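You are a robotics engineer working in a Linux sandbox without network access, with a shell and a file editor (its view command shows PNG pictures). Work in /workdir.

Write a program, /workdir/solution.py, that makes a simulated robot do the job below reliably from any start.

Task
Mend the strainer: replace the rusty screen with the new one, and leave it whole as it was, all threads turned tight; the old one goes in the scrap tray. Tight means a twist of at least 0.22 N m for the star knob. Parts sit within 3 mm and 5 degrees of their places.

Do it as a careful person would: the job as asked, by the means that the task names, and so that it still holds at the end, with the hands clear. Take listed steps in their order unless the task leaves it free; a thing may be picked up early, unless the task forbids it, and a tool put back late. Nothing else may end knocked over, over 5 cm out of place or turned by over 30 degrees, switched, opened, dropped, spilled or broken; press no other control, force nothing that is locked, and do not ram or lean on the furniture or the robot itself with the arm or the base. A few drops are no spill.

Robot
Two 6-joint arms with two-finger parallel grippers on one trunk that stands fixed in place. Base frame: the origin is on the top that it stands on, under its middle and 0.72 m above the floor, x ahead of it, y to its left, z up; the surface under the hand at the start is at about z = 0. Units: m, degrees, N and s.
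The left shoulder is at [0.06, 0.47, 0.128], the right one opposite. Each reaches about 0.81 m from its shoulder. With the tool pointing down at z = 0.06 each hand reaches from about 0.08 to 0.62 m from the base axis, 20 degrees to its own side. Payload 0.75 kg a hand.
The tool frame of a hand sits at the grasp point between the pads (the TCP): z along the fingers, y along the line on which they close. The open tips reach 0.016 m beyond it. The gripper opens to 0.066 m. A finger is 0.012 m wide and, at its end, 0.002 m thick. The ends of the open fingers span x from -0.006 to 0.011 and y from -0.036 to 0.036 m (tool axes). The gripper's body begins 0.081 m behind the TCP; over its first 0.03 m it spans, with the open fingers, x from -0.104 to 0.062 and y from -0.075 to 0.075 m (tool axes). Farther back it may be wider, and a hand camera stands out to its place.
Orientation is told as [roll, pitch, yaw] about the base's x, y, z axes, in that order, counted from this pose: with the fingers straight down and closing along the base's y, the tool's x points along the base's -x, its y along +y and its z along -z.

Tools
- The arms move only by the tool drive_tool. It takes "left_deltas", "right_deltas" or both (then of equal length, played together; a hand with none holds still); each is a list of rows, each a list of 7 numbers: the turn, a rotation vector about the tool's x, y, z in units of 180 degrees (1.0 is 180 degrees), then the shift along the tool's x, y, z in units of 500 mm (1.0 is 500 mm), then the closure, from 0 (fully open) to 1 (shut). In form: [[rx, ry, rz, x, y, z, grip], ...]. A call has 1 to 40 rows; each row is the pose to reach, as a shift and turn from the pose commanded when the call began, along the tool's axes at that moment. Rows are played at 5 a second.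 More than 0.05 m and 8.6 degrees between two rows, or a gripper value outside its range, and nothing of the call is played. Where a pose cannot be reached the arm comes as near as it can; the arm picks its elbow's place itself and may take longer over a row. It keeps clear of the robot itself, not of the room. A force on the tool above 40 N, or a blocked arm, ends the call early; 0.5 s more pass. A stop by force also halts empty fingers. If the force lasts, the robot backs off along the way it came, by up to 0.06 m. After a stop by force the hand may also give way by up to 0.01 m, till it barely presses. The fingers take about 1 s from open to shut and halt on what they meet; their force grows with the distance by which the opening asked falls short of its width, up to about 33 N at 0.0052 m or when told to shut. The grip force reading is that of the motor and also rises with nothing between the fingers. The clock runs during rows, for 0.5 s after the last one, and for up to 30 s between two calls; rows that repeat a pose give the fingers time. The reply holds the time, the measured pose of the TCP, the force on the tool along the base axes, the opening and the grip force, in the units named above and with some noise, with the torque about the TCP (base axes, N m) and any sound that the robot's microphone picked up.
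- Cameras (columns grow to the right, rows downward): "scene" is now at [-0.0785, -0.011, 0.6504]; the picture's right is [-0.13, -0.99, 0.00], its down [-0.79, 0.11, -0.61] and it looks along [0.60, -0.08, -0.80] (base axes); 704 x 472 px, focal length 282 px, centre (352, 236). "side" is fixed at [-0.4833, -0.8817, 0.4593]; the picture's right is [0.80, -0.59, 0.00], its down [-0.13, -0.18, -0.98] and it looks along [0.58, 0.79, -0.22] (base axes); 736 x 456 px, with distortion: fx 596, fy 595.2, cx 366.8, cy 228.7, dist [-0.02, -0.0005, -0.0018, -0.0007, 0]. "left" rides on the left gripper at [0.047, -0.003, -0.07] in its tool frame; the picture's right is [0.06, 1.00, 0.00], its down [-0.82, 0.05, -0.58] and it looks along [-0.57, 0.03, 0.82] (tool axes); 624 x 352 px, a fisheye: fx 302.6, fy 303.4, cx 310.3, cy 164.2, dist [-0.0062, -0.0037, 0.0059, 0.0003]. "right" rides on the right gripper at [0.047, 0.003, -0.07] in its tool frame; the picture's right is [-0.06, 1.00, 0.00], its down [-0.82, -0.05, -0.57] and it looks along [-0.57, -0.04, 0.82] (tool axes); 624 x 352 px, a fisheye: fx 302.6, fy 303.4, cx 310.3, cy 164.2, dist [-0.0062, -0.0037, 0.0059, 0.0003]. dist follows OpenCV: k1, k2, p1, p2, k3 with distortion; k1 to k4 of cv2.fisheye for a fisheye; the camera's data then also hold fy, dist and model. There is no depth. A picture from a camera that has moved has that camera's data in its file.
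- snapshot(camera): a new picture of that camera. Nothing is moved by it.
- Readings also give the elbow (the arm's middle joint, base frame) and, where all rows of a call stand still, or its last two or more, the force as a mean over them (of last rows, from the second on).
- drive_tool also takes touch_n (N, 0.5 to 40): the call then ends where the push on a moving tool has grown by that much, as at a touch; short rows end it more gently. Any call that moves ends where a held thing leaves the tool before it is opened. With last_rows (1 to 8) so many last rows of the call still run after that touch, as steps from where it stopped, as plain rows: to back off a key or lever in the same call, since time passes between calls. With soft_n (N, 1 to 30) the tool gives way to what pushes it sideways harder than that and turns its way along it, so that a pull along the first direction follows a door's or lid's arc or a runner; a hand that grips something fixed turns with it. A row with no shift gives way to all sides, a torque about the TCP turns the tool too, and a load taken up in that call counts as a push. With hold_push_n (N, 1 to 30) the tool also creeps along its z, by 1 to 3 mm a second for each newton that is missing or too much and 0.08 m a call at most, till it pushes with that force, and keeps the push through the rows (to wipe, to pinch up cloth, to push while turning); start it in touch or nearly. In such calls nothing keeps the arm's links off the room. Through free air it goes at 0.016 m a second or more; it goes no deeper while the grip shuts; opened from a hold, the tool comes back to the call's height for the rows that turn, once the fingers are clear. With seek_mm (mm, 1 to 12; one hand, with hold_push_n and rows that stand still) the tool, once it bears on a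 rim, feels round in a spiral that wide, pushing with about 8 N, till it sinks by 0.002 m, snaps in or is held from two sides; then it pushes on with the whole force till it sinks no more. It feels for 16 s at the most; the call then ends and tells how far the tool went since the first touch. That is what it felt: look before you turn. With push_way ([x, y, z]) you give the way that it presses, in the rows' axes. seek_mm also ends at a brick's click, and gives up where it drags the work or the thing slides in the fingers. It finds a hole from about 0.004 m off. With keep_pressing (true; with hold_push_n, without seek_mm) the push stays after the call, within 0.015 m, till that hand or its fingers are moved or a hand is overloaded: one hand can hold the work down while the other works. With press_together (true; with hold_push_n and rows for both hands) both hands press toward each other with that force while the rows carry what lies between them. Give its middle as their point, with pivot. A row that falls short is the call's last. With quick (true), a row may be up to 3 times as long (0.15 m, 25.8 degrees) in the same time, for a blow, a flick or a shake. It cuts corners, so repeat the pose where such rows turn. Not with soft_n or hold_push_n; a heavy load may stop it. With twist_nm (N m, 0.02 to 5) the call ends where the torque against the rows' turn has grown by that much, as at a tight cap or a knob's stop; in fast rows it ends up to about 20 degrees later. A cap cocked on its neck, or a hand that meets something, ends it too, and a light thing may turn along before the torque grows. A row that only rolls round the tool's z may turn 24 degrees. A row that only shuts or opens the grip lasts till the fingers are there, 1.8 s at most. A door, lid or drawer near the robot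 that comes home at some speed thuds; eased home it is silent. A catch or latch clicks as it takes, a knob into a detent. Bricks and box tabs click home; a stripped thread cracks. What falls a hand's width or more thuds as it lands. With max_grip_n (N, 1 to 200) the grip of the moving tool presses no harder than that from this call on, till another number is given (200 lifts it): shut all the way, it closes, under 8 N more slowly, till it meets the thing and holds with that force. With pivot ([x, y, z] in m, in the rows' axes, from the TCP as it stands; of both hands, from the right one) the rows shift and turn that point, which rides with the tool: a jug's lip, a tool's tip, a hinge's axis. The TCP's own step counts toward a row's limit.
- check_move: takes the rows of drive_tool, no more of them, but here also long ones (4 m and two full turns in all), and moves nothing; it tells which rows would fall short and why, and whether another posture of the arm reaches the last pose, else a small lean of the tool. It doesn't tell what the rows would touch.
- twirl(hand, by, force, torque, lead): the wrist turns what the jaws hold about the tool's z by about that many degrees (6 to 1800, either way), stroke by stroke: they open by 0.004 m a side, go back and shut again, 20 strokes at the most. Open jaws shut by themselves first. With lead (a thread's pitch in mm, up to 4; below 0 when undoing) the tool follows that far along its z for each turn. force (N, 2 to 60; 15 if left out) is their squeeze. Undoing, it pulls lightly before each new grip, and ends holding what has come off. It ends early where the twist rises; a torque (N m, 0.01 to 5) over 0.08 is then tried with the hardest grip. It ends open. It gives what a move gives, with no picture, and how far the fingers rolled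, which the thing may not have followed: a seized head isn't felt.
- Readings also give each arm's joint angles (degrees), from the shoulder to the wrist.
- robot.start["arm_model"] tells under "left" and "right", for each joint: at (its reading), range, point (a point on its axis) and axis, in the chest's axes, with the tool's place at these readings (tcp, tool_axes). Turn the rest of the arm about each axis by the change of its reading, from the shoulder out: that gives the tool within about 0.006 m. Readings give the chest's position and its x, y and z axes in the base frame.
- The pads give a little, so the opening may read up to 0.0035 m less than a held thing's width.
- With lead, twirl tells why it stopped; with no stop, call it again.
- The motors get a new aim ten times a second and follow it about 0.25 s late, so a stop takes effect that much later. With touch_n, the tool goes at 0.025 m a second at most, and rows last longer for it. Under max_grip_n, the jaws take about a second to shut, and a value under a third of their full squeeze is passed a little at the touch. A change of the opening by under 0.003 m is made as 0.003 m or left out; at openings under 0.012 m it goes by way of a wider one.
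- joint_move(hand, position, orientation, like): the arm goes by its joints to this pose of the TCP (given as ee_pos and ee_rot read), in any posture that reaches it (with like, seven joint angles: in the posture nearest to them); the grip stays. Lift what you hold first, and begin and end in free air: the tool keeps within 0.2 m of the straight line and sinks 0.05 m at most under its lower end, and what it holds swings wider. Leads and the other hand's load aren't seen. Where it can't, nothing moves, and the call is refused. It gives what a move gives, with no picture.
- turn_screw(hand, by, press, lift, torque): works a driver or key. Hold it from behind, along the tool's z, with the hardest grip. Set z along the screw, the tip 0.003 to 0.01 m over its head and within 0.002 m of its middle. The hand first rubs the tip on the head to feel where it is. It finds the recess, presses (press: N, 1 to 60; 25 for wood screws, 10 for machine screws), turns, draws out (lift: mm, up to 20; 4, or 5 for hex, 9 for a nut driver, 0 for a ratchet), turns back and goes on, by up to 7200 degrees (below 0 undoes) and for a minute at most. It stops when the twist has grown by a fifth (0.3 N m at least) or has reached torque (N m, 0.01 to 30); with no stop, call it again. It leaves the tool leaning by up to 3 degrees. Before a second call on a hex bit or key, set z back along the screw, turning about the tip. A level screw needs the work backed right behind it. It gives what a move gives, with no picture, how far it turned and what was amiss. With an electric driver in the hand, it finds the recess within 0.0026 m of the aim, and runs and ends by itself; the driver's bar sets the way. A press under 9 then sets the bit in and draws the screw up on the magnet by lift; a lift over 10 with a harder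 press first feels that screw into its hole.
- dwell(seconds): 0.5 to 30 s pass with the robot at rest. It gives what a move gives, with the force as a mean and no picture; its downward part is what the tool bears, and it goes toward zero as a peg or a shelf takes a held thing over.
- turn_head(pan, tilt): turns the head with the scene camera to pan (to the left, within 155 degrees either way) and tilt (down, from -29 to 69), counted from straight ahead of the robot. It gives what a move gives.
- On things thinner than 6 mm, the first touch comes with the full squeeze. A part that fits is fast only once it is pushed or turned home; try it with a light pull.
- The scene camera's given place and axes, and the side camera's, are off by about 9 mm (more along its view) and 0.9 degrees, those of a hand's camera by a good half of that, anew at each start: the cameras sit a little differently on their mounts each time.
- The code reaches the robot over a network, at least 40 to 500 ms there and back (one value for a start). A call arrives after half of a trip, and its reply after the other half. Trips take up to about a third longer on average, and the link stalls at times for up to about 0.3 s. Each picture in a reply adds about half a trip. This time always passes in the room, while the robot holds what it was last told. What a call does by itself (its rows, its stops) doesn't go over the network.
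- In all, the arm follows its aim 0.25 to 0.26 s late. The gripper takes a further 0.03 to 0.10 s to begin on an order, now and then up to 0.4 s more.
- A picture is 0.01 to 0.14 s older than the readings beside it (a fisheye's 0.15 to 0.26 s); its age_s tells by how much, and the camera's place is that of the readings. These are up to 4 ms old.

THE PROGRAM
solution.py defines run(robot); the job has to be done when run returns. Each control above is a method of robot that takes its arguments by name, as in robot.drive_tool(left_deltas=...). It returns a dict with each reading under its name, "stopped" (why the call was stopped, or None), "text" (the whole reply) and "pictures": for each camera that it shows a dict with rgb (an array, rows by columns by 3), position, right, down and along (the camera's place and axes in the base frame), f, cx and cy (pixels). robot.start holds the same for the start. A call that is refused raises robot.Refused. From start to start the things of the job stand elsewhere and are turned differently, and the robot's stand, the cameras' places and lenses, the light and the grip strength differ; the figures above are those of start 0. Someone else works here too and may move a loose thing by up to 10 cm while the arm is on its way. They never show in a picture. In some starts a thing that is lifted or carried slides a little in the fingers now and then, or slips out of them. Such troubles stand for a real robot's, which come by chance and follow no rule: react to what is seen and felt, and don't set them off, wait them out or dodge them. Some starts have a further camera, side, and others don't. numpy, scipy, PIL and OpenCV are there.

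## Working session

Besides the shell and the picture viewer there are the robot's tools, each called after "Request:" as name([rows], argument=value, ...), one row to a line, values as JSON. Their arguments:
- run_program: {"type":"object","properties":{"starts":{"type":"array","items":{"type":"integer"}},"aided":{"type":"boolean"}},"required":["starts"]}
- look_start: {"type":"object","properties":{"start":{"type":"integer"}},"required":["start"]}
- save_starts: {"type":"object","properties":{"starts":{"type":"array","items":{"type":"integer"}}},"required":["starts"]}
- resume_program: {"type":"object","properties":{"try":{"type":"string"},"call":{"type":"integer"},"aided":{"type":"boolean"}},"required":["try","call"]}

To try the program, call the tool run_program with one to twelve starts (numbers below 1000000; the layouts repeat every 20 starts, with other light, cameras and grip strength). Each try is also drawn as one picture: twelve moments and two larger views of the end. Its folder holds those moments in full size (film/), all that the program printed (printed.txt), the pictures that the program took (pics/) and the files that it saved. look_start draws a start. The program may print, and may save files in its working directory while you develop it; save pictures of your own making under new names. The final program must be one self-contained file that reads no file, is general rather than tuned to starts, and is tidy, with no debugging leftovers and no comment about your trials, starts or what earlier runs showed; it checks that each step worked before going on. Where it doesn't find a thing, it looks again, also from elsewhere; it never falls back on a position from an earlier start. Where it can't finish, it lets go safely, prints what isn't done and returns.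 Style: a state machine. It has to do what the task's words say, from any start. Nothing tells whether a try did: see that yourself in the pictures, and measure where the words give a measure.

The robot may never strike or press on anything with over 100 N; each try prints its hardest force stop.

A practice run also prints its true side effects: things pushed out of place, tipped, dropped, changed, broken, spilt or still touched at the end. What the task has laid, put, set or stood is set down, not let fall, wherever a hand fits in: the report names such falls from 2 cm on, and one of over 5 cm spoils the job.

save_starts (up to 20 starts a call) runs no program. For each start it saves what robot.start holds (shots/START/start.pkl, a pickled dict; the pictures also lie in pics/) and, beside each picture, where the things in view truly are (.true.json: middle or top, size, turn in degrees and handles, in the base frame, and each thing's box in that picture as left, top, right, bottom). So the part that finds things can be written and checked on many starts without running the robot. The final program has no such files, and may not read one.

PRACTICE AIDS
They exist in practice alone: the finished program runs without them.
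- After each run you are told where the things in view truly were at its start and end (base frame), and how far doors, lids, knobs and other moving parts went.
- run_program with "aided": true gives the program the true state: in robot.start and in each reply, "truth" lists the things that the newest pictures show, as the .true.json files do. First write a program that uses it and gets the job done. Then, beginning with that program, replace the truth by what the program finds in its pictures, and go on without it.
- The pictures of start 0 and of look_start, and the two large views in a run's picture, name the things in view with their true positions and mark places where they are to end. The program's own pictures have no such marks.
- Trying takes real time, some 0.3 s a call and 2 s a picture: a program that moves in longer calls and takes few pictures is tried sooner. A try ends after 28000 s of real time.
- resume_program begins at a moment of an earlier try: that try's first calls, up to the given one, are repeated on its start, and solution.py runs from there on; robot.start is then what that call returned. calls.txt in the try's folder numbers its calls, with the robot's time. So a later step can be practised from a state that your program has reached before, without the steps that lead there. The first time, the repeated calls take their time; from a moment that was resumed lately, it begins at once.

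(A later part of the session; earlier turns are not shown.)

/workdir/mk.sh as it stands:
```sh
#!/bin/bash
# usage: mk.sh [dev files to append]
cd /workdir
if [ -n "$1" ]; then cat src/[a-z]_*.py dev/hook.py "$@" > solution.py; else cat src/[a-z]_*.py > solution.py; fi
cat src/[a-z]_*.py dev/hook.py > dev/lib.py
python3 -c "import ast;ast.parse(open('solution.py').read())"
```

Request:
run_program(starts=[100,101,102,103,104,105,106,107,108,109,110,111])

```text
start 100: the program ran to its end; ended at 1009 s after 431 calls; force stops 0; side effects: none; picture: runs/024_start100/film.png
truly, at the start (base frame, m): new screen middle [0.294, 0.132, 0.034], turned -38.0 degrees; strainer cover middle [0.2, 0.1, 0.075], turned -90.0 degrees; clamp bar middle [0.2, 0.1, 0.1], turned -90.0 degrees; star knob middle [0.2, 0.156, 0.118], turned -90.0 degrees; star knob middle [0.2, 0.044, 0.118], turned -90.0 degrees; scrap tray top [0.29, -0.125, 0.004], turned -90.0 degrees; leaflet middle [0.475, 0.19, 0.133], turned -89.0 degrees; scrap tray middle [0.29, -0.125, 0.015], turned -90.0 degrees; burner cap middle [0.16, -0.26, 0.009], turned -102.0 degrees
truly, at the end (base frame, m): new screen middle [0.201, 0.1, 0.05], turned -53.0 degrees; strainer cover middle [0.201, 0.1, 0.075], turned -89.0 degrees; clamp bar middle [0.199, 0.099, 0.1], turned -91.0 degrees; star knob middle [0.2, 0.156, 0.118], turned -38.0 degrees; star knob middle [0.2, 0.044, 0.119], turned -86.0 degrees; rusty screen middle [0.288, -0.124, 0.038], turned -120.0 degrees; scrap tray top [0.29, -0.125, 0.004], turned -90.0 degrees; burner cap middle [0.16, -0.26, 0.009], turned -102.0 degrees; leaflet middle [0.475, 0.19, 0.133], turned -89.0 degrees; scrap tray middle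 [0.29, -0.125, 0.015], turned -90.0 degrees
done: look over the bench
done: unscrew the right star knob
done: unscrew the left star knob
done: lift off the clamp bar
done: lift off the cover
done: scrap the rusty screen
done: put in the new screen
done: put on the cover
done: put on the clamp bar
done: screw on the left star knob
done: screw on the right star knob
done: take the hands away

start 101: the program ran to its end; ended at 508 s after 180 calls; force stops 0; side effects: none; picture: runs/024_start101/film.png
truly, at the start (base frame, m): new screen middle [0.061, 0.196, 0.034], turned -41.0 degrees; strainer cover middle [0.2, 0.0, 0.075], turned -90.0 degrees; clamp bar middle [0.2, 0.0, 0.1], turned -90.0 degrees; star knob middle [0.2, 0.056, 0.118], turned -90.0 degrees; star knob middle [0.2, -0.056, 0.118], turned -90.0 degrees; scrap tray top [0.29, -0.225, 0.004], turned -90.0 degrees; leaflet middle [0.412, 0.128, 0.133], turned -73.0 degrees; scrap tray middle [0.29, -0.225, 0.015], turned -90.0 degrees; burner cap middle [0.16, -0.36, 0.009], turned -102.0 degrees
truly, at the end (base frame, m): new screen middle [0.061, 0.196, 0.034], turned -41.0 degrees; strainer cover middle [0.3, 0.398, 0.019], turned 136.0 degrees; clamp bar middle [0.1, 0.078, 0.007], turned -90.0 degrees; star knob middle [0.2, 0.198, 0.012], turned 120.0 degrees; star knob middle [0.439, -0.239, 0.012], turned 89.0 degrees; rusty screen middle [0.2, 0.0, 0.05], turned -90.0 degrees; scrap tray top [0.29, -0.225, 0.004], turned -90.0 degrees; leaflet middle [0.412, 0.128, 0.133], turned -73.0 degrees; burner cap middle [0.16, -0.36, 0.009], turned -102.0 degrees; scrap tray middle [0.29, -0.225, 0.015], turned -90.0 degrees
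done: look over the bench
done: unscrew the right star knob
done: unscrew the left star knob
done: lift off the clamp bar
done: lift off the cover
trouble: the left hand finds no free way
trouble: the left hand finds no free way
trouble: the left hand finds no free way
trouble: the left hand finds no free way
trouble: the left hand finds no free way
trouble: the left hand finds no free way
trouble: the left hand finds no free way
trouble: the left hand finds no free way
trouble: the left hand finds no free way
not done: scrap the rusty screen; put in the new screen; put on the cover; put on the clamp bar; screw on the left star knob; screw on the right star knob; take the hands away

start 102: the program ran to its end; ended at 1126 s after 493 calls; force stops 0; side effects: none; picture: runs/024_start102/film.png
truly, at the start (base frame, m): new screen middle [0.237, 0.174, 0.034], turned 94.0 degrees; strainer cover middle [0.1, 0.1, 0.075], turned -90.0 degrees; clamp bar middle [0.1, 0.1, 0.1], turned -90.0 degrees; star knob middle [0.1, 0.156, 0.118], turned -90.0 degrees; star knob middle [0.1, 0.044, 0.118], turned -90.0 degrees; scrap tray top [0.19, -0.125, 0.004], turned -90.0 degrees; leaflet middle [0.415, 0.122, 0.133], turned -78.0 degrees; burner cap middle [0.06, -0.26, 0.009], turned -102.0 degrees
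truly, at the end (base frame, m): new screen middle [0.101, 0.101, 0.05], turned 63.0 degrees; strainer cover middle [0.101, 0.1, 0.075], turned -90.0 degrees; clamp bar middle [0.099, 0.099, 0.1], turned -90.0 degrees; star knob middle [0.1, 0.156, 0.118], turned -171.0 degrees; star knob middle [0.1, 0.044, 0.119], turned 137.0 degrees; rusty screen middle [0.191, -0.124, 0.038], turned -109.0 degrees; scrap tray top [0.19, -0.125, 0.004], turned -90.0 degrees; burner cap middle [0.06, -0.26, 0.009], turned -102.0 degrees; scrap tray middle [0.19, -0.125, 0.015], turned -90.0 degrees; leaflet middle [0.415, 0.122, 0.133], turned -78.0 degrees
done: look over the bench
done: unscrew the right star knob
done: unscrew the left star knob
done: lift off the clamp bar
done: lift off the cover
done: scrap the rusty screen
done: put in the new screen
done: put on the cover
done: put on the clamp bar
done: screw on the left star knob
done: screw on the right star knob
done: take the hands away

start 103: the program ran to its end; ended at 1094 s after 458 calls; force stops 0; side effects: none; picture: runs/024_start103/film.png
truly, at the start (base frame, m): new screen middle [0.143, 0.006, 0.034], turned 136.0 degrees; strainer cover middle [0.2, 0.1, 0.075], turned -90.0 degrees; clamp bar middle [0.2, 0.1, 0.1], turned -90.0 degrees; star knob middle [0.2, 0.156, 0.118], turned -90.0 degrees; star knob middle [0.2, 0.044, 0.118], turned -90.0 degrees; scrap tray top [0.29, -0.125, 0.004], turned -90.0 degrees; leaflet middle [0.454, 0.208, 0.133], turned -102.0 degrees; burner cap middle [0.16, -0.26, 0.009], turned -102.0 degrees
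truly, at the end (base frame, m): new screen middle [0.201, 0.101, 0.05], turned 150.0 degrees; strainer cover middle [0.2, 0.1, 0.075], turned -79.0 degrees; clamp bar middle [0.199, 0.101, 0.1], turned -91.0 degrees; star knob middle [0.2, 0.156, 0.118], turned 148.0 degrees; star knob middle [0.2, 0.044, 0.119], turned -151.0 degrees; rusty screen middle [0.294, -0.124, 0.038], turned -105.0 degrees; scrap tray top [0.29, -0.125, 0.004], turned -90.0 degrees; burner cap middle [0.16, -0.26, 0.009], turned -102.0 degrees; leaflet middle [0.454, 0.208, 0.133], turned -102.0 degrees; scrap tray middle [0.29, -0.125, 0.015], turned -90.0 degrees
done: look over the bench
done: unscrew the right star knob
done: unscrew the left star knob
done: lift off the clamp bar
done: lift off the cover
done: scrap the rusty screen
done: put in the new screen
trouble: the cover is not where it was
trouble: the left arm was stopped: stopped in row 6 (left hand): the held thing left the tool; the commanded pose is now the measured one
trouble: the cover has slipped out
done: put on the cover
done: put on the clamp bar
done: screw on the left star knob
done: screw on the right star knob
done: take the hands away

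start 104: the program ran to its end; ended at 1025 s after 446 calls; force stops 0; side effects: none; picture: runs/024_start104/film.png
truly, at the start (base frame, m): new screen middle [0.176, 0.016, 0.034], turned -131.0 degrees; strainer cover middle [0.1, 0.1, 0.075], turned -90.0 degrees; clamp bar middle [0.1, 0.1, 0.1], turned -90.0 degrees; star knob middle [0.1, 0.156, 0.118], turned -90.0 degrees; star knob middle [0.1, 0.044, 0.118], turned -90.0 degrees; scrap tray top [0.19, -0.125, 0.004], turned -90.0 degrees; leaflet middle [0.381, 0.197, 0.133], turned -94.0 degrees; burner cap middle [0.06, -0.26, 0.009], turned -102.0 degrees
truly, at the end (base frame, m): new screen middle [0.1, 0.099, 0.05], turned -146.0 degrees; strainer cover middle [0.1, 0.099, 0.075], turned -89.0 degrees; clamp bar middle [0.099, 0.099, 0.1], turned -91.0 degrees; star knob middle [0.1, 0.156, 0.118], turned -52.0 degrees; star knob middle [0.1, 0.044, 0.119], turned 12.0 degrees; rusty screen middle [0.191, -0.123, 0.038], turned -106.0 degrees; scrap tray top [0.19, -0.125, 0.004], turned -90.0 degrees; burner cap middle [0.06, -0.26, 0.009], turned -102.0 degrees; leaflet middle [0.381, 0.197, 0.133], turned -94.0 degrees; scrap tray middle [0.19, -0.125, 0.015], turned -90.0 degrees
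done: look over the bench
done: unscrew the right star knob
done: unscrew the left star knob
done: lift off the clamp bar
done: lift off the cover
done: scrap the rusty screen
done: put in the new screen
done: put on the cover
done: put on the clamp bar
done: screw on the left star knob
done: screw on the right star knob
done: take the hands away

start 105: the program ran to its end; ended at 1109 s after 484 calls; force stops 0; side effects: none; picture: runs/024_start105/film.png
truly, at the start (base frame, m): new screen middle [0.13, 0.221, 0.034], turned 79.0 degrees; strainer cover middle [0.15, 0.05, 0.075], turned -90.0 degrees; clamp bar middle [0.15, 0.05, 0.1], turned -90.0 degrees; star knob middle [0.15, 0.106, 0.118], turned -90.0 degrees; star knob middle [0.15, -0.006, 0.118], turned -90.0 degrees; scrap tray top [0.24, -0.175, 0.004], turned -90.0 degrees; leaflet middle [0.428, 0.103, 0.133], turned -93.0 degrees; scrap tray middle [0.24, -0.175, 0.015], turned -90.0 degrees; burner cap middle [0.11, -0.31, 0.009], turned -102.0 degrees
truly, at the end (base frame, m): new screen middle [0.149, 0.05, 0.05], turned 60.0 degrees; strainer cover middle [0.151, 0.049, 0.075], turned -92.0 degrees; clamp bar middle [0.149, 0.05, 0.1], turned -91.0 degrees; star knob middle [0.15, 0.106, 0.118], turned -48.0 degrees; star knob middle [0.15, -0.006, 0.119], turned 54.0 degrees; rusty screen middle [0.24, -0.174, 0.038], turned -105.0 degrees; scrap tray top [0.24, -0.175, 0.004], turned -90.0 degrees; burner cap middle [0.11, -0.31, 0.009], turned -102.0 degrees; scrap tray middle [0.24, -0.175, 0.015], turned -90.0 degrees; leaflet middle [0.428, 0.103, 0.133], turned -93.0 degrees
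done: look over the bench
done: unscrew the right star knob
done: unscrew the left star knob
done: lift off the clamp bar
done: lift off the cover
done: scrap the rusty screen
trouble: the new screen is not where it was
done: put in the new screen
done: put on the cover
done: put on the clamp bar
done: screw on the left star knob
done: screw on the right star knob
done: take the hands away

start 106: the program ran to its end; ended at 1084 s after 490 calls; force stops 0; side effects: none; picture: runs/024_start106/film.png
truly, at the start (base frame, m): new screen middle [0.165, 0.168, 0.034], turned 9.0 degrees; strainer cover middle [0.1, 0.05, 0.075], turned -90.0 degrees; clamp bar middle [0.1, 0.05, 0.1], turned -90.0 degrees; star knob middle [0.1, 0.106, 0.118], turned -90.0 degrees; star knob middle [0.1, -0.006, 0.118], turned -90.0 degrees; scrap tray top [0.19, -0.175, 0.004], turned -90.0 degrees; leaflet middle [0.331, 0.158, 0.133], turned -83.0 degrees; scrap tray middle [0.19, -0.175, 0.015], turned -90.0 degrees
truly, at the end (base frame, m): new screen middle [0.1, 0.05, 0.05], turned -5.0 degrees; strainer cover middle [0.101, 0.049, 0.075], turned -87.0 degrees; clamp bar middle [0.099, 0.049, 0.1], turned -91.0 degrees; star knob middle [0.1, 0.106, 0.118], turned -176.0 degrees; star knob middle [0.1, -0.006, 0.119], turned -94.0 degrees; rusty screen middle [0.19, -0.174, 0.038], turned -106.0 degrees; scrap tray top [0.19, -0.175, 0.004], turned -90.0 degrees; leaflet middle [0.331, 0.158, 0.133], turned -83.0 degrees; burner cap middle [0.06, -0.31, 0.009], turned -102.0 degrees; scrap tray middle [0.19, -0.175, 0.015], turned -90.0 degrees
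done: look over the bench
done: unscrew the right star knob
done: unscrew the left star knob
done: lift off the clamp bar
done: lift off the cover
done: scrap the rusty screen
done: put in the new screen
done: put on the cover
done: put on the clamp bar
done: screw on the left star knob
done: screw on the right star knob
done: take the hands away

start 107: the program ran to its end; ended at 1097 s after 435 calls; force stops 0; side effects: none; picture: runs/024_start107/film.png
truly, at the start (base frame, m): new screen middle [0.081, 0.118, 0.034], turned -120.0 degrees; strainer cover middle [0.2, 0.1, 0.075], turned -90.0 degrees; clamp bar middle [0.2, 0.1, 0.1], turned -90.0 degrees; star knob middle [0.2, 0.156, 0.118], turned -90.0 degrees; star knob middle [0.2, 0.044, 0.118], turned -90.0 degrees; scrap tray top [0.29, -0.125, 0.004], turned -90.0 degrees; leaflet middle [0.496, 0.088, 0.133], turned -84.0 degrees; burner cap middle [0.16, -0.26, 0.009], turned -102.0 degrees
truly, at the end (base frame, m): new screen middle [0.201, 0.1, 0.05], turned -105.0 degrees; strainer cover middle [0.2, 0.1, 0.075], turned -77.0 degrees; clamp bar middle [0.199, 0.099, 0.1], turned -91.0 degrees; star knob middle [0.2, 0.156, 0.118], turned -39.0 degrees; star knob middle [0.2, 0.044, 0.119], turned -32.0 degrees; rusty screen middle [0.292, -0.124, 0.038], turned -106.0 degrees; scrap tray top [0.29, -0.124, 0.004], turned -90.0 degrees; burner cap middle [0.16, -0.26, 0.009], turned -102.0 degrees; scrap tray middle [0.29, -0.124, 0.015], turned -90.0 degrees
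done: look over the bench
done: unscrew the right star knob
done: unscrew the left star knob
done: lift off the clamp bar
done: lift off the cover
done: scrap the rusty screen
done: put in the new screen
trouble: the cover is not where it was
done: put on the cover
done: put on the clamp bar
done: screw on the left star knob
done: screw on the right star knob
done: take the hands away

start 108: the program ran to its end; ended at 1260 s after 456 calls; force stops 0; side effects: none; picture: runs/024_start108/film.png
truly, at the start (base frame, m): new screen middle [0.232, 0.284, 0.034], turned 98.0 degrees; strainer cover middle [0.2, 0.0, 0.075], turned -90.0 degrees; clamp bar middle [0.2, 0.0, 0.1], turned -90.0 degrees; star knob middle [0.2, 0.056, 0.118], turned -90.0 degrees; star knob middle [0.2, -0.056, 0.118], turned -90.0 degrees; scrap tray top [0.29, -0.225, 0.004], turned -90.0 degrees; scrap tray middle [0.29, -0.225, 0.015], turned -90.0 degrees; leaflet middle [0.494, 0.037, 0.133], turned -93.0 degrees; burner cap middle [0.16, -0.36, 0.009], turned -102.0 degrees
truly, at the end (base frame, m): new screen middle [0.2, 0.0, 0.05], turned 69.0 degrees; strainer cover middle [0.2, 0.001, 0.075], turned -87.0 degrees; clamp bar middle [0.2, 0.001, 0.1], turned -91.0 degrees; star knob middle [0.2, 0.056, 0.118], turned -156.0 degrees; star knob middle [0.2, -0.056, 0.119], turned 40.0 degrees; rusty screen middle [0.29, -0.224, 0.038], turned -118.0 degrees; scrap tray top [0.29, -0.225, 0.004], turned -90.0 degrees; burner cap middle [0.16, -0.36, 0.009], turned -102.0 degrees; scrap tray middle [0.29, -0.225, 0.015], turned -90.0 degrees
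done: look over the bench
done: unscrew the right star knob
done: unscrew the left star knob
done: lift off the clamp bar
done: lift off the cover
done: scrap the rusty screen
done: put in the new screen
done: put on the cover
done: put on the clamp bar
done: screw on the left star knob
done: screw on the right star knob
done: take the hands away

start 109: the program ran to its end; ended at 1047 s after 424 calls; force stops 0; side effects: none; picture: runs/024_start109/film.png
truly, at the start (base frame, m): new screen middle [0.114, 0.105, 0.034], turned -67.0 degrees; strainer cover middle [0.2, 0.1, 0.075], turned -90.0 degrees; clamp bar middle [0.2, 0.1, 0.1], turned -90.0 degrees; star knob middle [0.2, 0.156, 0.118], turned -90.0 degrees; star knob middle [0.2, 0.044, 0.118], turned -90.0 degrees; scrap tray top [0.29, -0.125, 0.004], turned -90.0 degrees; leaflet middle [0.506, 0.099, 0.133], turned -97.0 degrees; burner cap middle [0.16, -0.26, 0.009], turned -102.0 degrees
truly, at the end (base frame, m): new screen middle [0.2, 0.099, 0.05], turned -67.0 degrees; strainer cover middle [0.201, 0.099, 0.075], turned -90.0 degrees; clamp bar middle [0.199, 0.099, 0.1], turned -91.0 degrees; star knob middle [0.2, 0.156, 0.118], turned -102.0 degrees; star knob middle [0.2, 0.044, 0.119], turned -95.0 degrees; rusty screen middle [0.29, -0.125, 0.038], turned -105.0 degrees; scrap tray top [0.29, -0.125, 0.004], turned -90.0 degrees; burner cap middle [0.16, -0.26, 0.009], turned -102.0 degrees; scrap tray middle [0.29, -0.125, 0.015], turned -90.0 degrees
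done: look over the bench
done: unscrew the right star knob
done: unscrew the left star knob
done: lift off the clamp bar
done: lift off the cover
done: scrap the rusty screen
done: put in the new screen
done: put on the cover
done: put on the clamp bar
done: screw on the left star knob
done: screw on the right star knob
done: take the hands away

start 110: the program ran to its end; ended at 1191 s after 466 calls; force stops 0; side effects: none; picture: runs/024_start110/film.png
truly, at the start (base frame, m): new screen middle [0.257, 0.165, 0.034], turned -11.0 degrees; strainer cover middle [0.2, 0.05, 0.075], turned -90.0 degrees; clamp bar middle [0.2, 0.05, 0.1], turned -90.0 degrees; star knob middle [0.2, 0.106, 0.118], turned -90.0 degrees; star knob middle [0.2, -0.006, 0.118], turned -90.0 degrees; scrap tray top [0.29, -0.175, 0.004], turned -90.0 degrees; leaflet middle [0.496, 0.052, 0.133], turned -93.0 degrees; scrap tray middle [0.29, -0.175, 0.015], turned -90.0 degrees; burner cap middle [0.16, -0.31, 0.009], turned -102.0 degrees
truly, at the end (base frame, m): new screen middle [0.2, 0.05, 0.05], turned -26.0 degrees; strainer cover middle [0.2, 0.049, 0.075], turned -90.0 degrees; clamp bar middle [0.2, 0.049, 0.1], turned -91.0 degrees; star knob middle [0.2, 0.106, 0.118], turned -38.0 degrees; star knob middle [0.2, -0.006, 0.119], turned -111.0 degrees; rusty screen middle [0.289, -0.174, 0.038], turned -120.0 degrees; scrap tray top [0.29, -0.175, 0.004], turned -90.0 degrees; burner cap middle [0.16, -0.31, 0.009], turned -102.0 degrees; scrap tray middle [0.29, -0.175, 0.015], turned -90.0 degrees
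done: look over the bench
done: unscrew the right star knob
done: unscrew the left star knob
done: lift off the clamp bar
done: lift off the cover
done: scrap the rusty screen
done: put in the new screen
done: put on the cover
done: put on the clamp bar
trouble: the left star knob is not where it was
done: screw on the left star knob
done: screw on the right star knob
done: take the hands away

start 111: the program ran to its end; ended at 975 s after 429 calls; force stops 0; side effects: none; picture: runs/024_start111/film.png
truly, at the start (base frame, m): new screen middle [0.089, 0.189, 0.034], turned -154.0 degrees; strainer cover middle [0.15, 0.05, 0.075], turned -90.0 degrees; clamp bar middle [0.15, 0.05, 0.1], turned -90.0 degrees; star knob middle [0.15, 0.106, 0.118], turned -90.0 degrees; star knob middle [0.15, -0.006, 0.118], turned -90.0 degrees; scrap tray top [0.24, -0.175, 0.004], turned -90.0 degrees; leaflet middle [0.454, -0.069, 0.133], turned -85.0 degrees; scrap tray middle [0.24, -0.175, 0.015], turned -90.0 degrees; burner cap middle [0.11, -0.31, 0.009], turned -102.0 degrees
truly, at the end (base frame, m): new screen middle [0.149, 0.05, 0.05], turned -155.0 degrees; strainer cover middle [0.15, 0.051, 0.075], turned -90.0 degrees; clamp bar middle [0.149, 0.05, 0.1], turned -90.0 degrees; star knob middle [0.15, 0.106, 0.118], turned -48.0 degrees; star knob middle [0.15, -0.006, 0.119], turned 14.0 degrees; rusty screen middle [0.241, -0.174, 0.038], turned -105.0 degrees; scrap tray top [0.24, -0.175, 0.004], turned -90.0 degrees; burner cap middle [0.11, -0.31, 0.009], turned -102.0 degrees; scrap tray middle [0.24, -0.175, 0.015], turned -90.0 degrees
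done: look over the bench
done: unscrew the right star knob
done: unscrew the left star knob
done: lift off the clamp bar
done: lift off the cover
done: scrap the rusty screen
done: put in the new screen
done: put on the cover
done: put on the clamp bar
done: screw on the left star knob
done: screw on the right star knob
done: take the hands away
```

View /workdir/runs/024_start101/film.png

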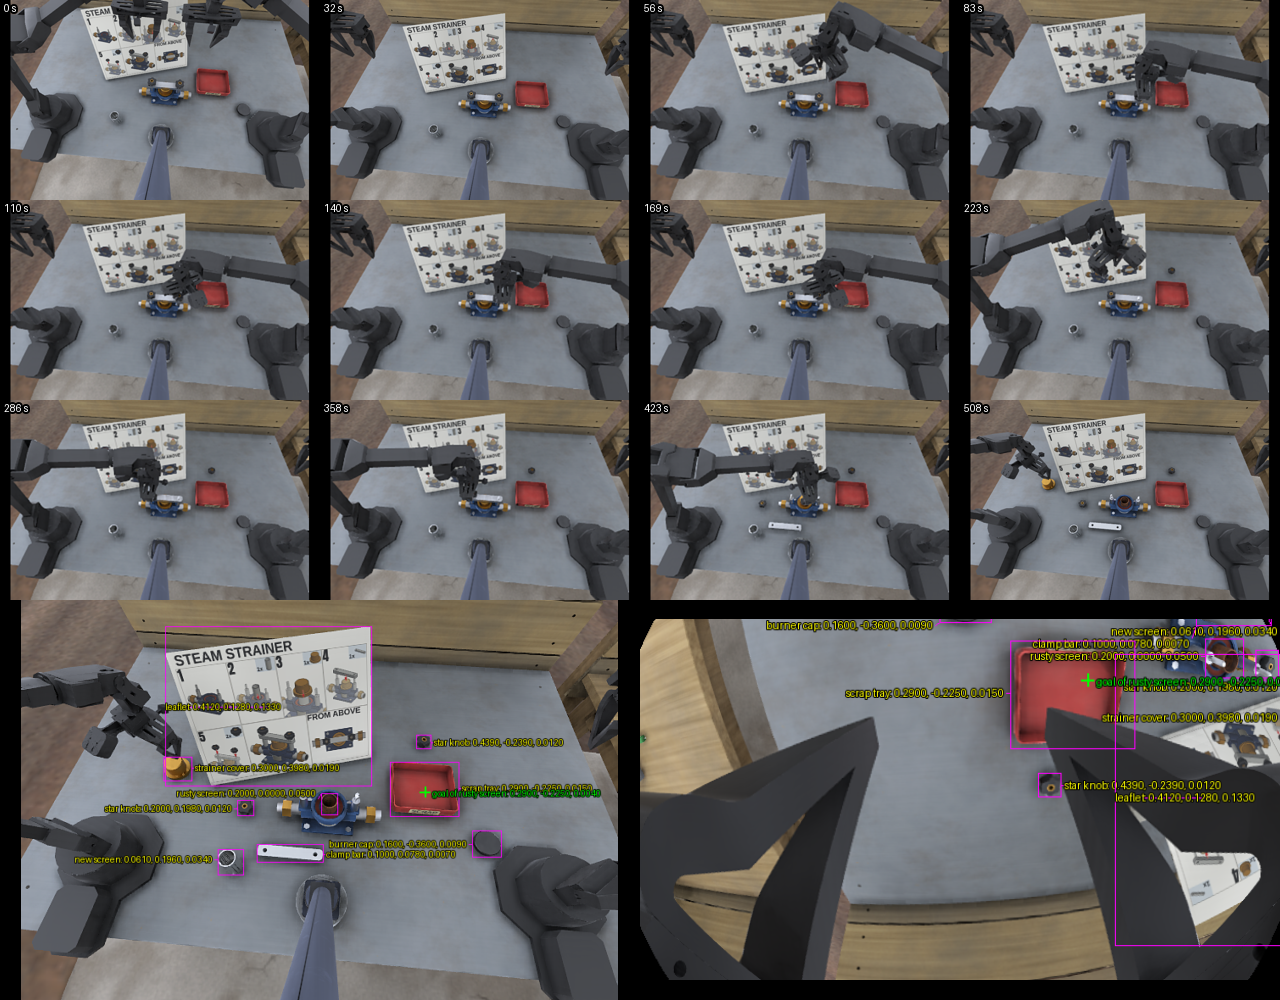

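```bash
cd /workdir; ls runs/024_start101; tail -30 runs/024_start101/calls.txt | cut -c1-250
```

```text
calls.txt
film
film.png
pics
printed.txt
solution.py
151 409.2 s drive_tool
152 411.2 s drive_tool
153 411.5 s snapshot
154 416.6 s drive_tool
155 420.3 s drive_tool
156 420.6 s snapshot
157 423.2 s drive_tool
158 425.4 s drive_tool
159 426.6 s drive_tool
160 428.6 s drive_tool
161 431.6 s drive_tool
162 447.4 s drive_tool
163 456.4 s drive_tool
164 465.2 s drive_tool
165 470.0 s drive_tool
166 472.4 s drive_tool
167 474.7 s drive_tool
168 475.0 s snapshot
169 477.5 s drive_tool
170 479.7 s drive_tool
171 481.9 s drive_tool
172 482.2 s snapshot
173 485.1 s drive_tool
174 488.6 s drive_tool
175 492.0 s drive_tool
176 495.1 s drive_tool
177 498.6 s drive_tool
178 502.1 s drive_tool
179 504.9 s drive_tool
180 508.3 s drive_tool
```

```bash
cd /workdir; ./mk.sh dev/trace.py
```

```text
(no output)
```

Request:
run_program(starts=[101,112,113,114,115,116,117,118,119,121,126,128], aided=true)

```text
start 101: the program ran to its end; ended at 1060 s after 418 calls; force stops 0; side effects: none; picture: runs/025_start101/film.png
truly, at the start (base frame, m): new screen middle [0.061, 0.196, 0.034], turned -41.0 degrees; strainer cover middle [0.2, 0.0, 0.075], turned -90.0 degrees; clamp bar middle [0.2, 0.0, 0.1], turned -90.0 degrees; star knob middle [0.2, 0.056, 0.118], turned -90.0 degrees; star knob middle [0.2, -0.056, 0.118], turned -90.0 degrees; scrap tray top [0.29, -0.225, 0.004], turned -90.0 degrees; leaflet middle [0.412, 0.128, 0.133], turned -73.0 degrees; scrap tray middle [0.29, -0.225, 0.015], turned -90.0 degrees; burner cap middle [0.16, -0.36, 0.009], turned -102.0 degrees
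truly, at the end (base frame, m): new screen middle [0.2, 0.0, 0.05], turned -26.0 degrees; strainer cover middle [0.201, -0.001, 0.075], turned -89.0 degrees; clamp bar middle [0.199, -0.001, 0.1], turned -90.0 degrees; star knob middle [0.2, 0.056, 0.118], turned -46.0 degrees; star knob middle [0.2, -0.056, 0.119], turned 51.0 degrees; rusty screen middle [0.289, -0.223, 0.038], turned -121.0 degrees; scrap tray top [0.29, -0.225, 0.004], turned -90.0 degrees; burner cap middle [0.16, -0.36, 0.009], turned -102.0 degrees; scrap tray middle [0.29, -0.225, 0.015], turned -90.0 degrees; leaflet middle [0.412, 0.128, 0.133], turned -73.0 degrees
calls 419 clock 1059.8 real 1089 cpu 77

start 112: the program ran to its end; ended at 1084 s after 442 calls; force stops 0; side effects: none; picture: runs/025_start112/film.png
truly, at the start (base frame, m): new screen middle [0.294, 0.024, 0.034], turned 110.0 degrees; strainer cover middle [0.2, 0.05, 0.075], turned -90.0 degrees; clamp bar middle [0.2, 0.05, 0.1], turned -90.0 degrees; star knob middle [0.2, 0.106, 0.118], turned -90.0 degrees; star knob middle [0.2, -0.006, 0.118], turned -90.0 degrees; scrap tray top [0.29, -0.175, 0.004], turned -90.0 degrees; leaflet middle [0.493, 0.062, 0.133], turned -97.0 degrees; scrap tray middle [0.29, -0.175, 0.015], turned -90.0 degrees; burner cap middle [0.16, -0.31, 0.009], turned -102.0 degrees
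truly, at the end (base frame, m): new screen middle [0.199, 0.05, 0.05], turned 125.0 degrees; strainer cover middle [0.2, 0.05, 0.075], turned -90.0 degrees; clamp bar middle [0.199, 0.049, 0.1], turned -91.0 degrees; star knob middle [0.2, 0.106, 0.118], turned -96.0 degrees; star knob middle [0.2, -0.006, 0.119], turned -97.0 degrees; rusty screen middle [0.29, -0.173, 0.038], turned -120.0 degrees; scrap tray top [0.29, -0.175, 0.004], turned -90.0 degrees; burner cap middle [0.16, -0.31, 0.009], turned -102.0 degrees; scrap tray middle [0.29, -0.175, 0.015], turned -90.0 degrees
calls 443 clock 1083.6 real 1142 cpu 102

start 113: the program ran to its end; ended at 690 s after 301 calls; force stops 0; side effects: none; picture: runs/025_start113/film.png
truly, at the start (base frame, m): new screen middle [0.12, 0.213, 0.034], turned -5.0 degrees; strainer cover middle [0.15, 0.05, 0.075], turned -90.0 degrees; clamp bar middle [0.15, 0.05, 0.1], turned -90.0 degrees; star knob middle [0.15, 0.106, 0.118], turned -90.0 degrees; star knob middle [0.15, -0.006, 0.118], turned -90.0 degrees; scrap tray top [0.24, -0.175, 0.004], turned -90.0 degrees; leaflet middle [0.426, 0.118, 0.133], turned -91.0 degrees; scrap tray middle [0.24, -0.175, 0.015], turned -90.0 degrees; burner cap middle [0.11, -0.31, 0.009], turned -102.0 degrees
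truly, at the end (base frame, m): new screen middle [0.151, 0.05, 0.05], turned -19.0 degrees; strainer cover middle [-0.072, 0.12, 0.019], turned -114.0 degrees; clamp bar middle [0.271, 0.068, 0.007], turned -90.0 degrees; star knob middle [0.253, 0.269, 0.012], turned 134.0 degrees; star knob middle [0.39, -0.228, 0.012], turned 104.0 degrees; rusty screen middle [0.243, -0.173, 0.038], turned -105.0 degrees; scrap tray top [0.24, -0.175, 0.004], turned -90.0 degrees; burner cap middle [0.11, -0.31, 0.009], turned -102.0 degrees; scrap tray middle [0.24, -0.175, 0.015], turned -90.0 degrees; leaflet middle [0.426, 0.118, 0.133], turned -91.0 degrees
247 trouble: the cover is not where it was
262 trouble: the left hand finds no free way
268 trouble: the left hand finds no free way
274 trouble: the left hand finds no free way
280 trouble: the left hand finds no free way
286 trouble: the left hand finds no free way
292 trouble: the left hand finds no free way
298 trouble: the left hand finds no free way
301 not done: put on the cover; put on the clamp bar; screw on the left star knob; screw on the right star knob; take the hands away
calls 302 clock 690.0 real 832 cpu 120

start 114: the program ran to its end; ended at 689 s after 289 calls; force stops 0; side effects: none; picture: runs/025_start114/film.png
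truly, at the start (base frame, m): new screen middle [0.346, 0.163, 0.034], turned -25.0 degrees; strainer cover middle [0.2, 0.0, 0.075], turned -90.0 degrees; clamp bar middle [0.2, 0.0, 0.1], turned -90.0 degrees; star knob middle [0.2, 0.056, 0.118], turned -90.0 degrees; star knob middle [0.2, -0.056, 0.118], turned -90.0 degrees; scrap tray top [0.29, -0.225, 0.004], turned -90.0 degrees; leaflet middle [0.494, -0.104, 0.133], turned -84.0 degrees; scrap tray middle [0.29, -0.225, 0.015], turned -90.0 degrees; burner cap middle [0.16, -0.36, 0.009], turned -102.0 degrees
truly, at the end (base frame, m): new screen middle [0.346, 0.163, 0.034], turned -25.0 degrees; strainer cover middle [0.323, 0.359, 0.019], turned -49.0 degrees; clamp bar middle [0.401, 0.257, 0.007], turned 0.0 degrees; star knob middle [0.26, 0.221, 0.012], turned 180.0 degrees; star knob middle [0.341, -0.375, 0.012], turned 74.0 degrees; rusty screen middle [0.2, 0.0, 0.05], turned -89.0 degrees; scrap tray top [0.29, -0.225, 0.004], turned -90.0 degrees; burner cap middle [0.16, -0.36, 0.009], turned -102.0 degrees; scrap tray middle [0.29, -0.225, 0.015], turned -90.0 degrees
208 trouble: the right arm was stopped: stopped in row 10 (right hand): the held thing left the tool; the commanded pose is now the measured one
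208 trouble: the rusty screen has slipped out
226 trouble: the rusty screen is not where it was
238 trouble: the rusty screen is not where it was
250 trouble: the rusty screen is not where it was
262 trouble: the rusty screen is not where it was
274 trouble: the rusty screen is not where it was
286 trouble: the rusty screen is not where it was
289 not done: scrap the rusty screen; put in the new screen; put on the cover; put on the clamp bar; screw on the left star knob; screw on the right star knob; take the hands away
calls 290 clock 689.3 real 719 cpu 65

start 115: the program ran to its end; ended at 1010 s after 457 calls; force stops 0; side effects: none; picture: runs/025_start115/film.png
truly, at the start (base frame, m): new screen middle [0.189, 0.239, 0.034], turned 109.0 degrees; strainer cover middle [0.2, 0.05, 0.075], turned -90.0 degrees; clamp bar middle [0.2, 0.05, 0.1], turned -90.0 degrees; star knob middle [0.2, 0.106, 0.118], turned -90.0 degrees; star knob middle [0.2, -0.006, 0.118], turned -90.0 degrees; scrap tray top [0.29, -0.175, 0.004], turned -90.0 degrees; scrap tray middle [0.29, -0.175, 0.015], turned -90.0 degrees; leaflet middle [0.518, -0.025, 0.133], turned -78.0 degrees; burner cap middle [0.16, -0.31, 0.009], turned -102.0 degrees
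truly, at the end (base frame, m): new screen middle [0.2, 0.05, 0.05], turned 96.0 degrees; strainer cover middle [0.201, 0.05, 0.075], turned -83.0 degrees; clamp bar middle [0.2, 0.049, 0.1], turned -91.0 degrees; star knob middle [0.2, 0.106, 0.118], turned -101.0 degrees; star knob middle [0.2, -0.006, 0.119], turned -5.0 degrees; rusty screen middle [0.29, -0.175, 0.038], turned -120.0 degrees; scrap tray top [0.29, -0.175, 0.004], turned -90.0 degrees; burner cap middle [0.16, -0.31, 0.009], turned -102.0 degrees; scrap tray middle [0.29, -0.175, 0.015], turned -90.0 degrees
calls 458 clock 1009.8 real 1074 cpu 76

start 116: the program ran to its end; ended at 951 s after 414 calls; force stops 0; side effects: none; picture: runs/025_start116/film.png
truly, at the start (base frame, m): new screen middle [0.302, 0.259, 0.034], turned 169.0 degrees; strainer cover middle [0.2, 0.0, 0.075], turned -90.0 degrees; clamp bar middle [0.2, 0.0, 0.1], turned -90.0 degrees; star knob middle [0.2, 0.056, 0.118], turned -90.0 degrees; star knob middle [0.2, -0.056, 0.118], turned -90.0 degrees; scrap tray top [0.29, -0.225, 0.004], turned -90.0 degrees; leaflet middle [0.481, 0.106, 0.133], turned -85.0 degrees; scrap tray middle [0.29, -0.225, 0.015], turned -90.0 degrees; burner cap middle [0.16, -0.36, 0.009], turned -102.0 degrees
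truly, at the end (base frame, m): new screen middle [0.2, 0.001, 0.05], turned 139.0 degrees; strainer cover middle [0.2, -0.001, 0.075], turned -89.0 degrees; clamp bar middle [0.199, -0.001, 0.1], turned -91.0 degrees; star knob middle [0.2, 0.056, 0.118], turned -100.0 degrees; star knob middle [0.2, -0.056, 0.119], turned 51.0 degrees; rusty screen middle [0.291, -0.223, 0.038], turned -120.0 degrees; scrap tray top [0.29, -0.225, 0.004], turned -90.0 degrees; burner cap middle [0.16, -0.36, 0.009], turned -102.0 degrees; scrap tray middle [0.29, -0.225, 0.015], turned -90.0 degrees
calls 415 clock 950.8 real 990 cpu 70

start 117: the program ran to its end; ended at 1052 s after 469 calls; force stops 0; side effects: none; picture: runs/025_start117/film.png
truly, at the start (base frame, m): new screen middle [0.222, 0.165, 0.034], turned -12.0 degrees; strainer cover middle [0.15, 0.05, 0.075], turned -90.0 degrees; clamp bar middle [0.15, 0.05, 0.1], turned -90.0 degrees; star knob middle [0.15, 0.106, 0.118], turned -90.0 degrees; star knob middle [0.15, -0.006, 0.118], turned -90.0 degrees; scrap tray top [0.24, -0.175, 0.004], turned -90.0 degrees; leaflet middle [0.464, -0.013, 0.133], turned -99.0 degrees; scrap tray middle [0.24, -0.175, 0.015], turned -90.0 degrees; burner cap middle [0.11, -0.31, 0.009], turned -102.0 degrees
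truly, at the end (base frame, m): new screen middle [0.15, 0.05, 0.05], turned -27.0 degrees; strainer cover middle [0.15, 0.049, 0.075], turned -90.0 degrees; clamp bar middle [0.15, 0.049, 0.1], turned -91.0 degrees; star knob middle [0.15, 0.106, 0.118], turned -107.0 degrees; star knob middle [0.15, -0.006, 0.119], turned -91.0 degrees; rusty screen middle [0.239, -0.174, 0.038], turned -105.0 degrees; scrap tray top [0.24, -0.175, 0.004], turned -90.0 degrees; burner cap middle [0.11, -0.31, 0.009], turned -102.0 degrees; scrap tray middle [0.24, -0.175, 0.015], turned -90.0 degrees
calls 470 clock 1052.3 real 1089 cpu 73

start 118: the program ran to its end; ended at 1072 s after 395 calls; force stops 0; side effects: none; picture: runs/025_start118/film.png
truly, at the start (base frame, m): new screen middle [0.085, 0.121, 0.034], turned 16.0 degrees; strainer cover middle [0.2, 0.1, 0.075], turned -90.0 degrees; clamp bar middle [0.2, 0.1, 0.1], turned -90.0 degrees; star knob middle [0.2, 0.156, 0.118], turned -90.0 degrees; star knob middle [0.2, 0.044, 0.118], turned -90.0 degrees; scrap tray top [0.29, -0.125, 0.004], turned -90.0 degrees; leaflet middle [0.45, 0.233, 0.133], turned -91.0 degrees; burner cap middle [0.16, -0.26, 0.009], turned -102.0 degrees
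truly, at the end (base frame, m): new screen middle [0.2, 0.101, 0.05], turned 32.0 degrees; strainer cover middle [0.2, 0.099, 0.075], turned -91.0 degrees; clamp bar middle [0.199, 0.099, 0.1], turned -91.0 degrees; star knob middle [0.2, 0.156, 0.118], turned -99.0 degrees; star knob middle [0.2, 0.044, 0.119], turned -94.0 degrees; rusty screen middle [0.292, -0.125, 0.038], turned -105.0 degrees; scrap tray top [0.29, -0.125, 0.004], turned -90.0 degrees; burner cap middle [0.16, -0.26, 0.009], turned -102.0 degrees; leaflet middle [0.45, 0.233, 0.133], turned -91.0 degrees; scrap tray middle [0.29, -0.125, 0.015], turned -90.0 degrees
calls 396 clock 1072.0 real 1089 cpu 68

start 119: the program ran to its end; ended at 981 s after 396 calls; force stops 0; side effects: none; picture: runs/025_start119/film.png
truly, at the start (base frame, m): new screen middle [0.06, 0.099, 0.034], turned 175.0 degrees; strainer cover middle [0.2, 0.1, 0.075], turned -90.0 degrees; clamp bar middle [0.2, 0.1, 0.1], turned -90.0 degrees; star knob middle [0.2, 0.156, 0.118], turned -90.0 degrees; star knob middle [0.2, 0.044, 0.118], turned -90.0 degrees; scrap tray top [0.29, -0.125, 0.004], turned -90.0 degrees; leaflet middle [0.501, 0.062, 0.133], turned -86.0 degrees; burner cap middle [0.16, -0.26, 0.009], turned -102.0 degrees
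truly, at the end (base frame, m): new screen middle [0.201, 0.1, 0.05], turned -170.0 degrees; strainer cover middle [0.201, 0.1, 0.075], turned -91.0 degrees; clamp bar middle [0.199, 0.099, 0.1], turned -91.0 degrees; star knob middle [0.2, 0.156, 0.118], turned -37.0 degrees; star knob middle [0.2, 0.044, 0.119], turned -156.0 degrees; rusty screen middle [0.291, -0.125, 0.038], turned -106.0 degrees; scrap tray top [0.29, -0.125, 0.004], turned -90.0 degrees; burner cap middle [0.16, -0.26, 0.009], turned -102.0 degrees; scrap tray middle [0.29, -0.125, 0.015], turned -90.0 degrees
calls 397 clock 981.2 real 1006 cpu 68

start 121: the program ran to its end; ended at 1026 s after 417 calls; force stops 0; side effects: none; picture: runs/025_start121/film.png
truly, at the start (base frame, m): new screen middle [0.061, 0.196, 0.034], turned -41.0 degrees; strainer cover middle [0.2, 0.0, 0.075], turned -90.0 degrees; clamp bar middle [0.2, 0.0, 0.1], turned -90.0 degrees; star knob middle [0.2, 0.056, 0.118], turned -90.0 degrees; star knob middle [0.2, -0.056, 0.118], turned -90.0 degrees; scrap tray top [0.29, -0.225, 0.004], turned -90.0 degrees; leaflet middle [0.412, 0.127, 0.133], turned -73.0 degrees; scrap tray middle [0.29, -0.225, 0.015], turned -90.0 degrees; burner cap middle [0.16, -0.36, 0.009], turned -102.0 degrees
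truly, at the end (base frame, m): new screen middle [0.2, 0.0, 0.05], turned -26.0 degrees; strainer cover middle [0.2, 0.0, 0.075], turned -90.0 degrees; clamp bar middle [0.199, -0.001, 0.1], turned -91.0 degrees; star knob middle [0.2, 0.056, 0.118], turned -47.0 degrees; star knob middle [0.2, -0.056, 0.119], turned 52.0 degrees; rusty screen middle [0.291, -0.225, 0.038], turned -121.0 degrees; scrap tray top [0.29, -0.225, 0.004], turned -90.0 degrees; burner cap middle [0.16, -0.36, 0.009], turned -102.0 degrees; scrap tray middle [0.29, -0.225, 0.015], turned -90.0 degrees; leaflet middle [0.412, 0.127, 0.133], turned -73.0 degrees
calls 418 clock 1025.9 real 1037 cpu 65

start 126: the program ran to its end; ended at 723 s after 331 calls; force stops 0; side effects: none; picture: runs/025_start126/film.png
truly, at the start (base frame, m): new screen middle [0.164, 0.168, 0.034], turned 9.0 degrees; strainer cover middle [0.1, 0.05, 0.075], turned -90.0 degrees; clamp bar middle [0.1, 0.05, 0.1], turned -90.0 degrees; star knob middle [0.1, 0.106, 0.118], turned -90.0 degrees; star knob middle [0.1, -0.006, 0.118], turned -90.0 degrees; scrap tray top [0.19, -0.175, 0.004], turned -90.0 degrees; leaflet middle [0.33, 0.158, 0.133], turned -83.0 degrees; scrap tray middle [0.19, -0.175, 0.015], turned -90.0 degrees; burner cap middle [0.06, -0.31, 0.009], turned -102.0 degrees
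truly, at the end (base frame, m): new screen middle [0.164, 0.168, 0.034], turned 9.0 degrees; strainer cover middle [0.042, 0.21, 0.019], turned -27.0 degrees; clamp bar middle [-0.019, 0.19, 0.007], turned -90.0 degrees; star knob middle [0.121, 0.25, 0.012], turned 90.0 degrees; star knob middle [0.34, -0.21, 0.012], turned -122.0 degrees; rusty screen middle [0.101, 0.05, 0.05], turned -88.0 degrees; scrap tray top [0.19, -0.175, 0.004], turned -90.0 degrees; leaflet middle [0.33, 0.158, 0.133], turned -83.0 degrees; burner cap middle [0.06, -0.31, 0.009], turned -102.0 degrees; scrap tray middle [0.19, -0.175, 0.015], turned -90.0 degrees
203 trouble: the left arm was stopped: stopped in row 7 (left hand): the held thing left the tool; the commanded pose is now the measured one
203 trouble: the cover has slipped out
239 trouble: the right arm was stopped: stopped in row 14 (right hand): the held thing left the tool; the commanded pose is now the measured one
239 trouble: the rusty screen has slipped out
251 trouble: the rusty screen is not where it was
276 trouble: the rusty screen is not where it was
289 trouble: the rusty screen is not where it was
302 trouble: the rusty screen is not where it was
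315 trouble: the rusty screen is not where it was
328 trouble: the rusty screen is not where it was
331 not done: scrap the rusty screen; put in the new screen; put on the cover; put on the clamp bar; screw on the left star knob; screw on the right star knob; take the hands away
calls 332 clock 722.9 real 764 cpu 72

start 128: the program ran to its end; ended at 1034 s after 428 calls; force stops 0; side effects: none; picture: runs/025_start128/film.png
truly, at the start (base frame, m): new screen middle [0.232, 0.284, 0.034], turned 98.0 degrees; strainer cover middle [0.2, 0.0, 0.075], turned -90.0 degrees; clamp bar middle [0.2, 0.0, 0.1], turned -90.0 degrees; star knob middle [0.2, 0.056, 0.118], turned -90.0 degrees; star knob middle [0.2, -0.056, 0.118], turned -90.0 degrees; scrap tray top [0.29, -0.225, 0.004], turned -90.0 degrees; leaflet middle [0.494, 0.037, 0.133], turned -93.0 degrees; scrap tray middle [0.29, -0.225, 0.015], turned -90.0 degrees; burner cap middle [0.16, -0.36, 0.009], turned -102.0 degrees
truly, at the end (base frame, m): new screen middle [0.2, 0.001, 0.05], turned 68.0 degrees; strainer cover middle [0.2, -0.001, 0.075], turned -90.0 degrees; clamp bar middle [0.199, 0.0, 0.1], turned -91.0 degrees; star knob middle [0.2, 0.056, 0.118], turned -99.0 degrees; star knob middle [0.2, -0.056, 0.119], turned 52.0 degrees; rusty screen middle [0.29, -0.222, 0.038], turned -120.0 degrees; scrap tray top [0.29, -0.225, 0.004], turned -90.0 degrees; burner cap middle [0.16, -0.36, 0.009], turned -102.0 degrees; scrap tray middle [0.29, -0.225, 0.015], turned -90.0 degrees
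calls 429 clock 1033.5 real 1086 cpu 80
```

```bash
cd /workdir; awk '$1>=196 && $1<=240' runs/025_start114/trace.txt | cut -c1-230
```

```text
196 t472 right go [  50.3 -226.   232. ] h-0.0 l180.0 off [0.4 1.5 1.8] w 0.066 [54. -8. 99. -5. 90. 54.]
197 t472 sight True (72, 0.9) nudge [ 0.   0.  -0.1]
197 t472 confirm scrap tray [  89.  -225.4   -0.3] h-0.1 l0.0 [0.61] (38, 0.95) [[90, -225, 15, -90.0, 0]]
197 t472 tray_floor [1. 0.]
199 t479 right go [  0.   0. 113.] h30.0 l180.0 off [ 0.8 -0.1 -9.2] w 0.054 [75. 30. 70. -5. 81. 44.]
200 t479 sight True (64, 0.81) nudge [-0.3  0.1  0. ]
204 t489 settle [-0.   0.9  0.3] [-0.2 -0.6 -0.3  0.7  0.4 -0.2]
206 t492 sink [ 0.2  0.6 -0.2] F [0.4, 2.7, 2.5]
208 t497 ## trouble: the right arm was stopped: stopped in row 10 (right hand): the held thing left the tool; the commanded pose is now the measured one
208 t497 ## trouble: the rusty screen has slipped out
212 t507 right go [  49.  -225.4  231.7] h-0.0 l180.0 off [ 0.9 -1.9  5.4] w 0.0657 [ 53. -10.  99.  -3.  89.  53.]
213 t507 sight True (74, 0.9) nudge [-0.1 -0.1 -0.2]
213 t507 confirm scrap tray [  89.  -225.4   -0.2] h-0.1 l0.0 [0.65] (37, 0.93) [[90, -225, 15, -90.0, 0]]
213 t507 tray_floor [1. 0.]
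215 t513 right go [-34.6 -20.  199.7] h30.0 l180.0 off [-3.7 -0.4  0.9] w 0.0657 [79. 22. 66. -4. 93. 48.]
216 t513 sight True (148, 0.84) nudge [-0.1  0.2  0. ]
216 t513 confirm rusty screen None [0.33, 0.28] (1, 0.05) [[0, 0, 50, -89.0, 0]]
218 t518 right go [-34.6  20.  199.7] h-30.0 l180.0 off [-1.   0.3 -5.6] w 0.0657 [ 79.  32.  50.  -4.  99. 109.]
219 t518 sight True (130, 0.84) nudge [-0.2 -0.  -0.2]
219 t518 confirm rusty screen None [0.33, 0.29] (2, 0.1) [[0, 0, 50, -89.0, 0]]
221 t523 right go [-40.    0.  159.7] h-0.0 l180.0 off [0.1 1.3 1.5] w 0.0657 [79. 26. 66. -4. 88. 79.]
222 t523 sight True (163, 0.95) nudge [0.1 0.1 0. ]
222 t523 confirm rusty screen [-1.  -0.2 17.5] h-0.0 l0.8 [0.33] (10, 0.91) [[0, 0, 50, -89.0, 0]]
223 t530 right go [   7.8 -362.3  330. ] h1.4 l180.0 off [-1.4 -4.1  3.6] w 0.0657 [ 37. -30.  98.  -3. 111.  36.]
225 t538 left go [ -0.2  -0.5 114.8] h30.0 l180.0 off [-1.3 -0.8 -3.6] w 0.0546 [ 74.  29.  70.  -1.  82. 111.]
226 t538 sight True (79, 0.77) nudge [ 0.2  0.5 -0.3]
226 t538 confirm rusty screen None [0.31, 0.38] (0, 0.0) [[0, 0, 50, -89.0, 0]]
226 t538 ## trouble: the rusty screen is not where it was
229 t547 left go [ -9.2 357.5 330. ] h1.4 l180.0 off [1.3 1.6 1.3] w 0.0546 [ 39. -32.  99.  -0. 112.  48.]
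231 t552 right go [  54.3 -245.3  231.8] h30.0 l180.0 off [ 0.3 -0.2  0.8] w 0.0657 [ 51. -11. 101.  -4.  90.  20.]
232 t552 sight True (109, 0.95) nudge [-0.1  0.1 -0.4]
232 t552 confirm scrap tray [  89.7 -225.4   -0.5] h-0.2 l0.0 [0.7] (43, 0.91) [[90, -225, 15, -90.0, 0]]
232 t552 tray_floor [1. 0.]
234 t558 right go [ -0.5 -40.4 161.5] h90.0 l180.0 off [-1.9 -1.4 -1.4] w 0.0657 [ 74.  20.  77.  -5.  84. -16.]
235 t558 sight True (152, 0.86) nudge [-0.1  0.2  0.1]
235 t558 confirm rusty screen [-0.4 -3.8 20. ] h0.0 l1.4 [0.36] (11, 1.0) [[0, 0, 50, -89.0, 0]]
237 t564 right go [  0.1  -2.5 117.4] h30.0 l180.0 off [-2.2 -0.6 -6.4] w 0.0546 [75. 29. 71. -4. 81. 45.]
238 t564 sight True (65, 0.78) nudge [-0.3  0.4 -0. ]
238 t564 confirm rusty screen None [0.38, 0.33] (0, 0.0) [[0, 0, 50, -89.0, 0]]
238 t564 ## trouble: the rusty screen is not where it was
```

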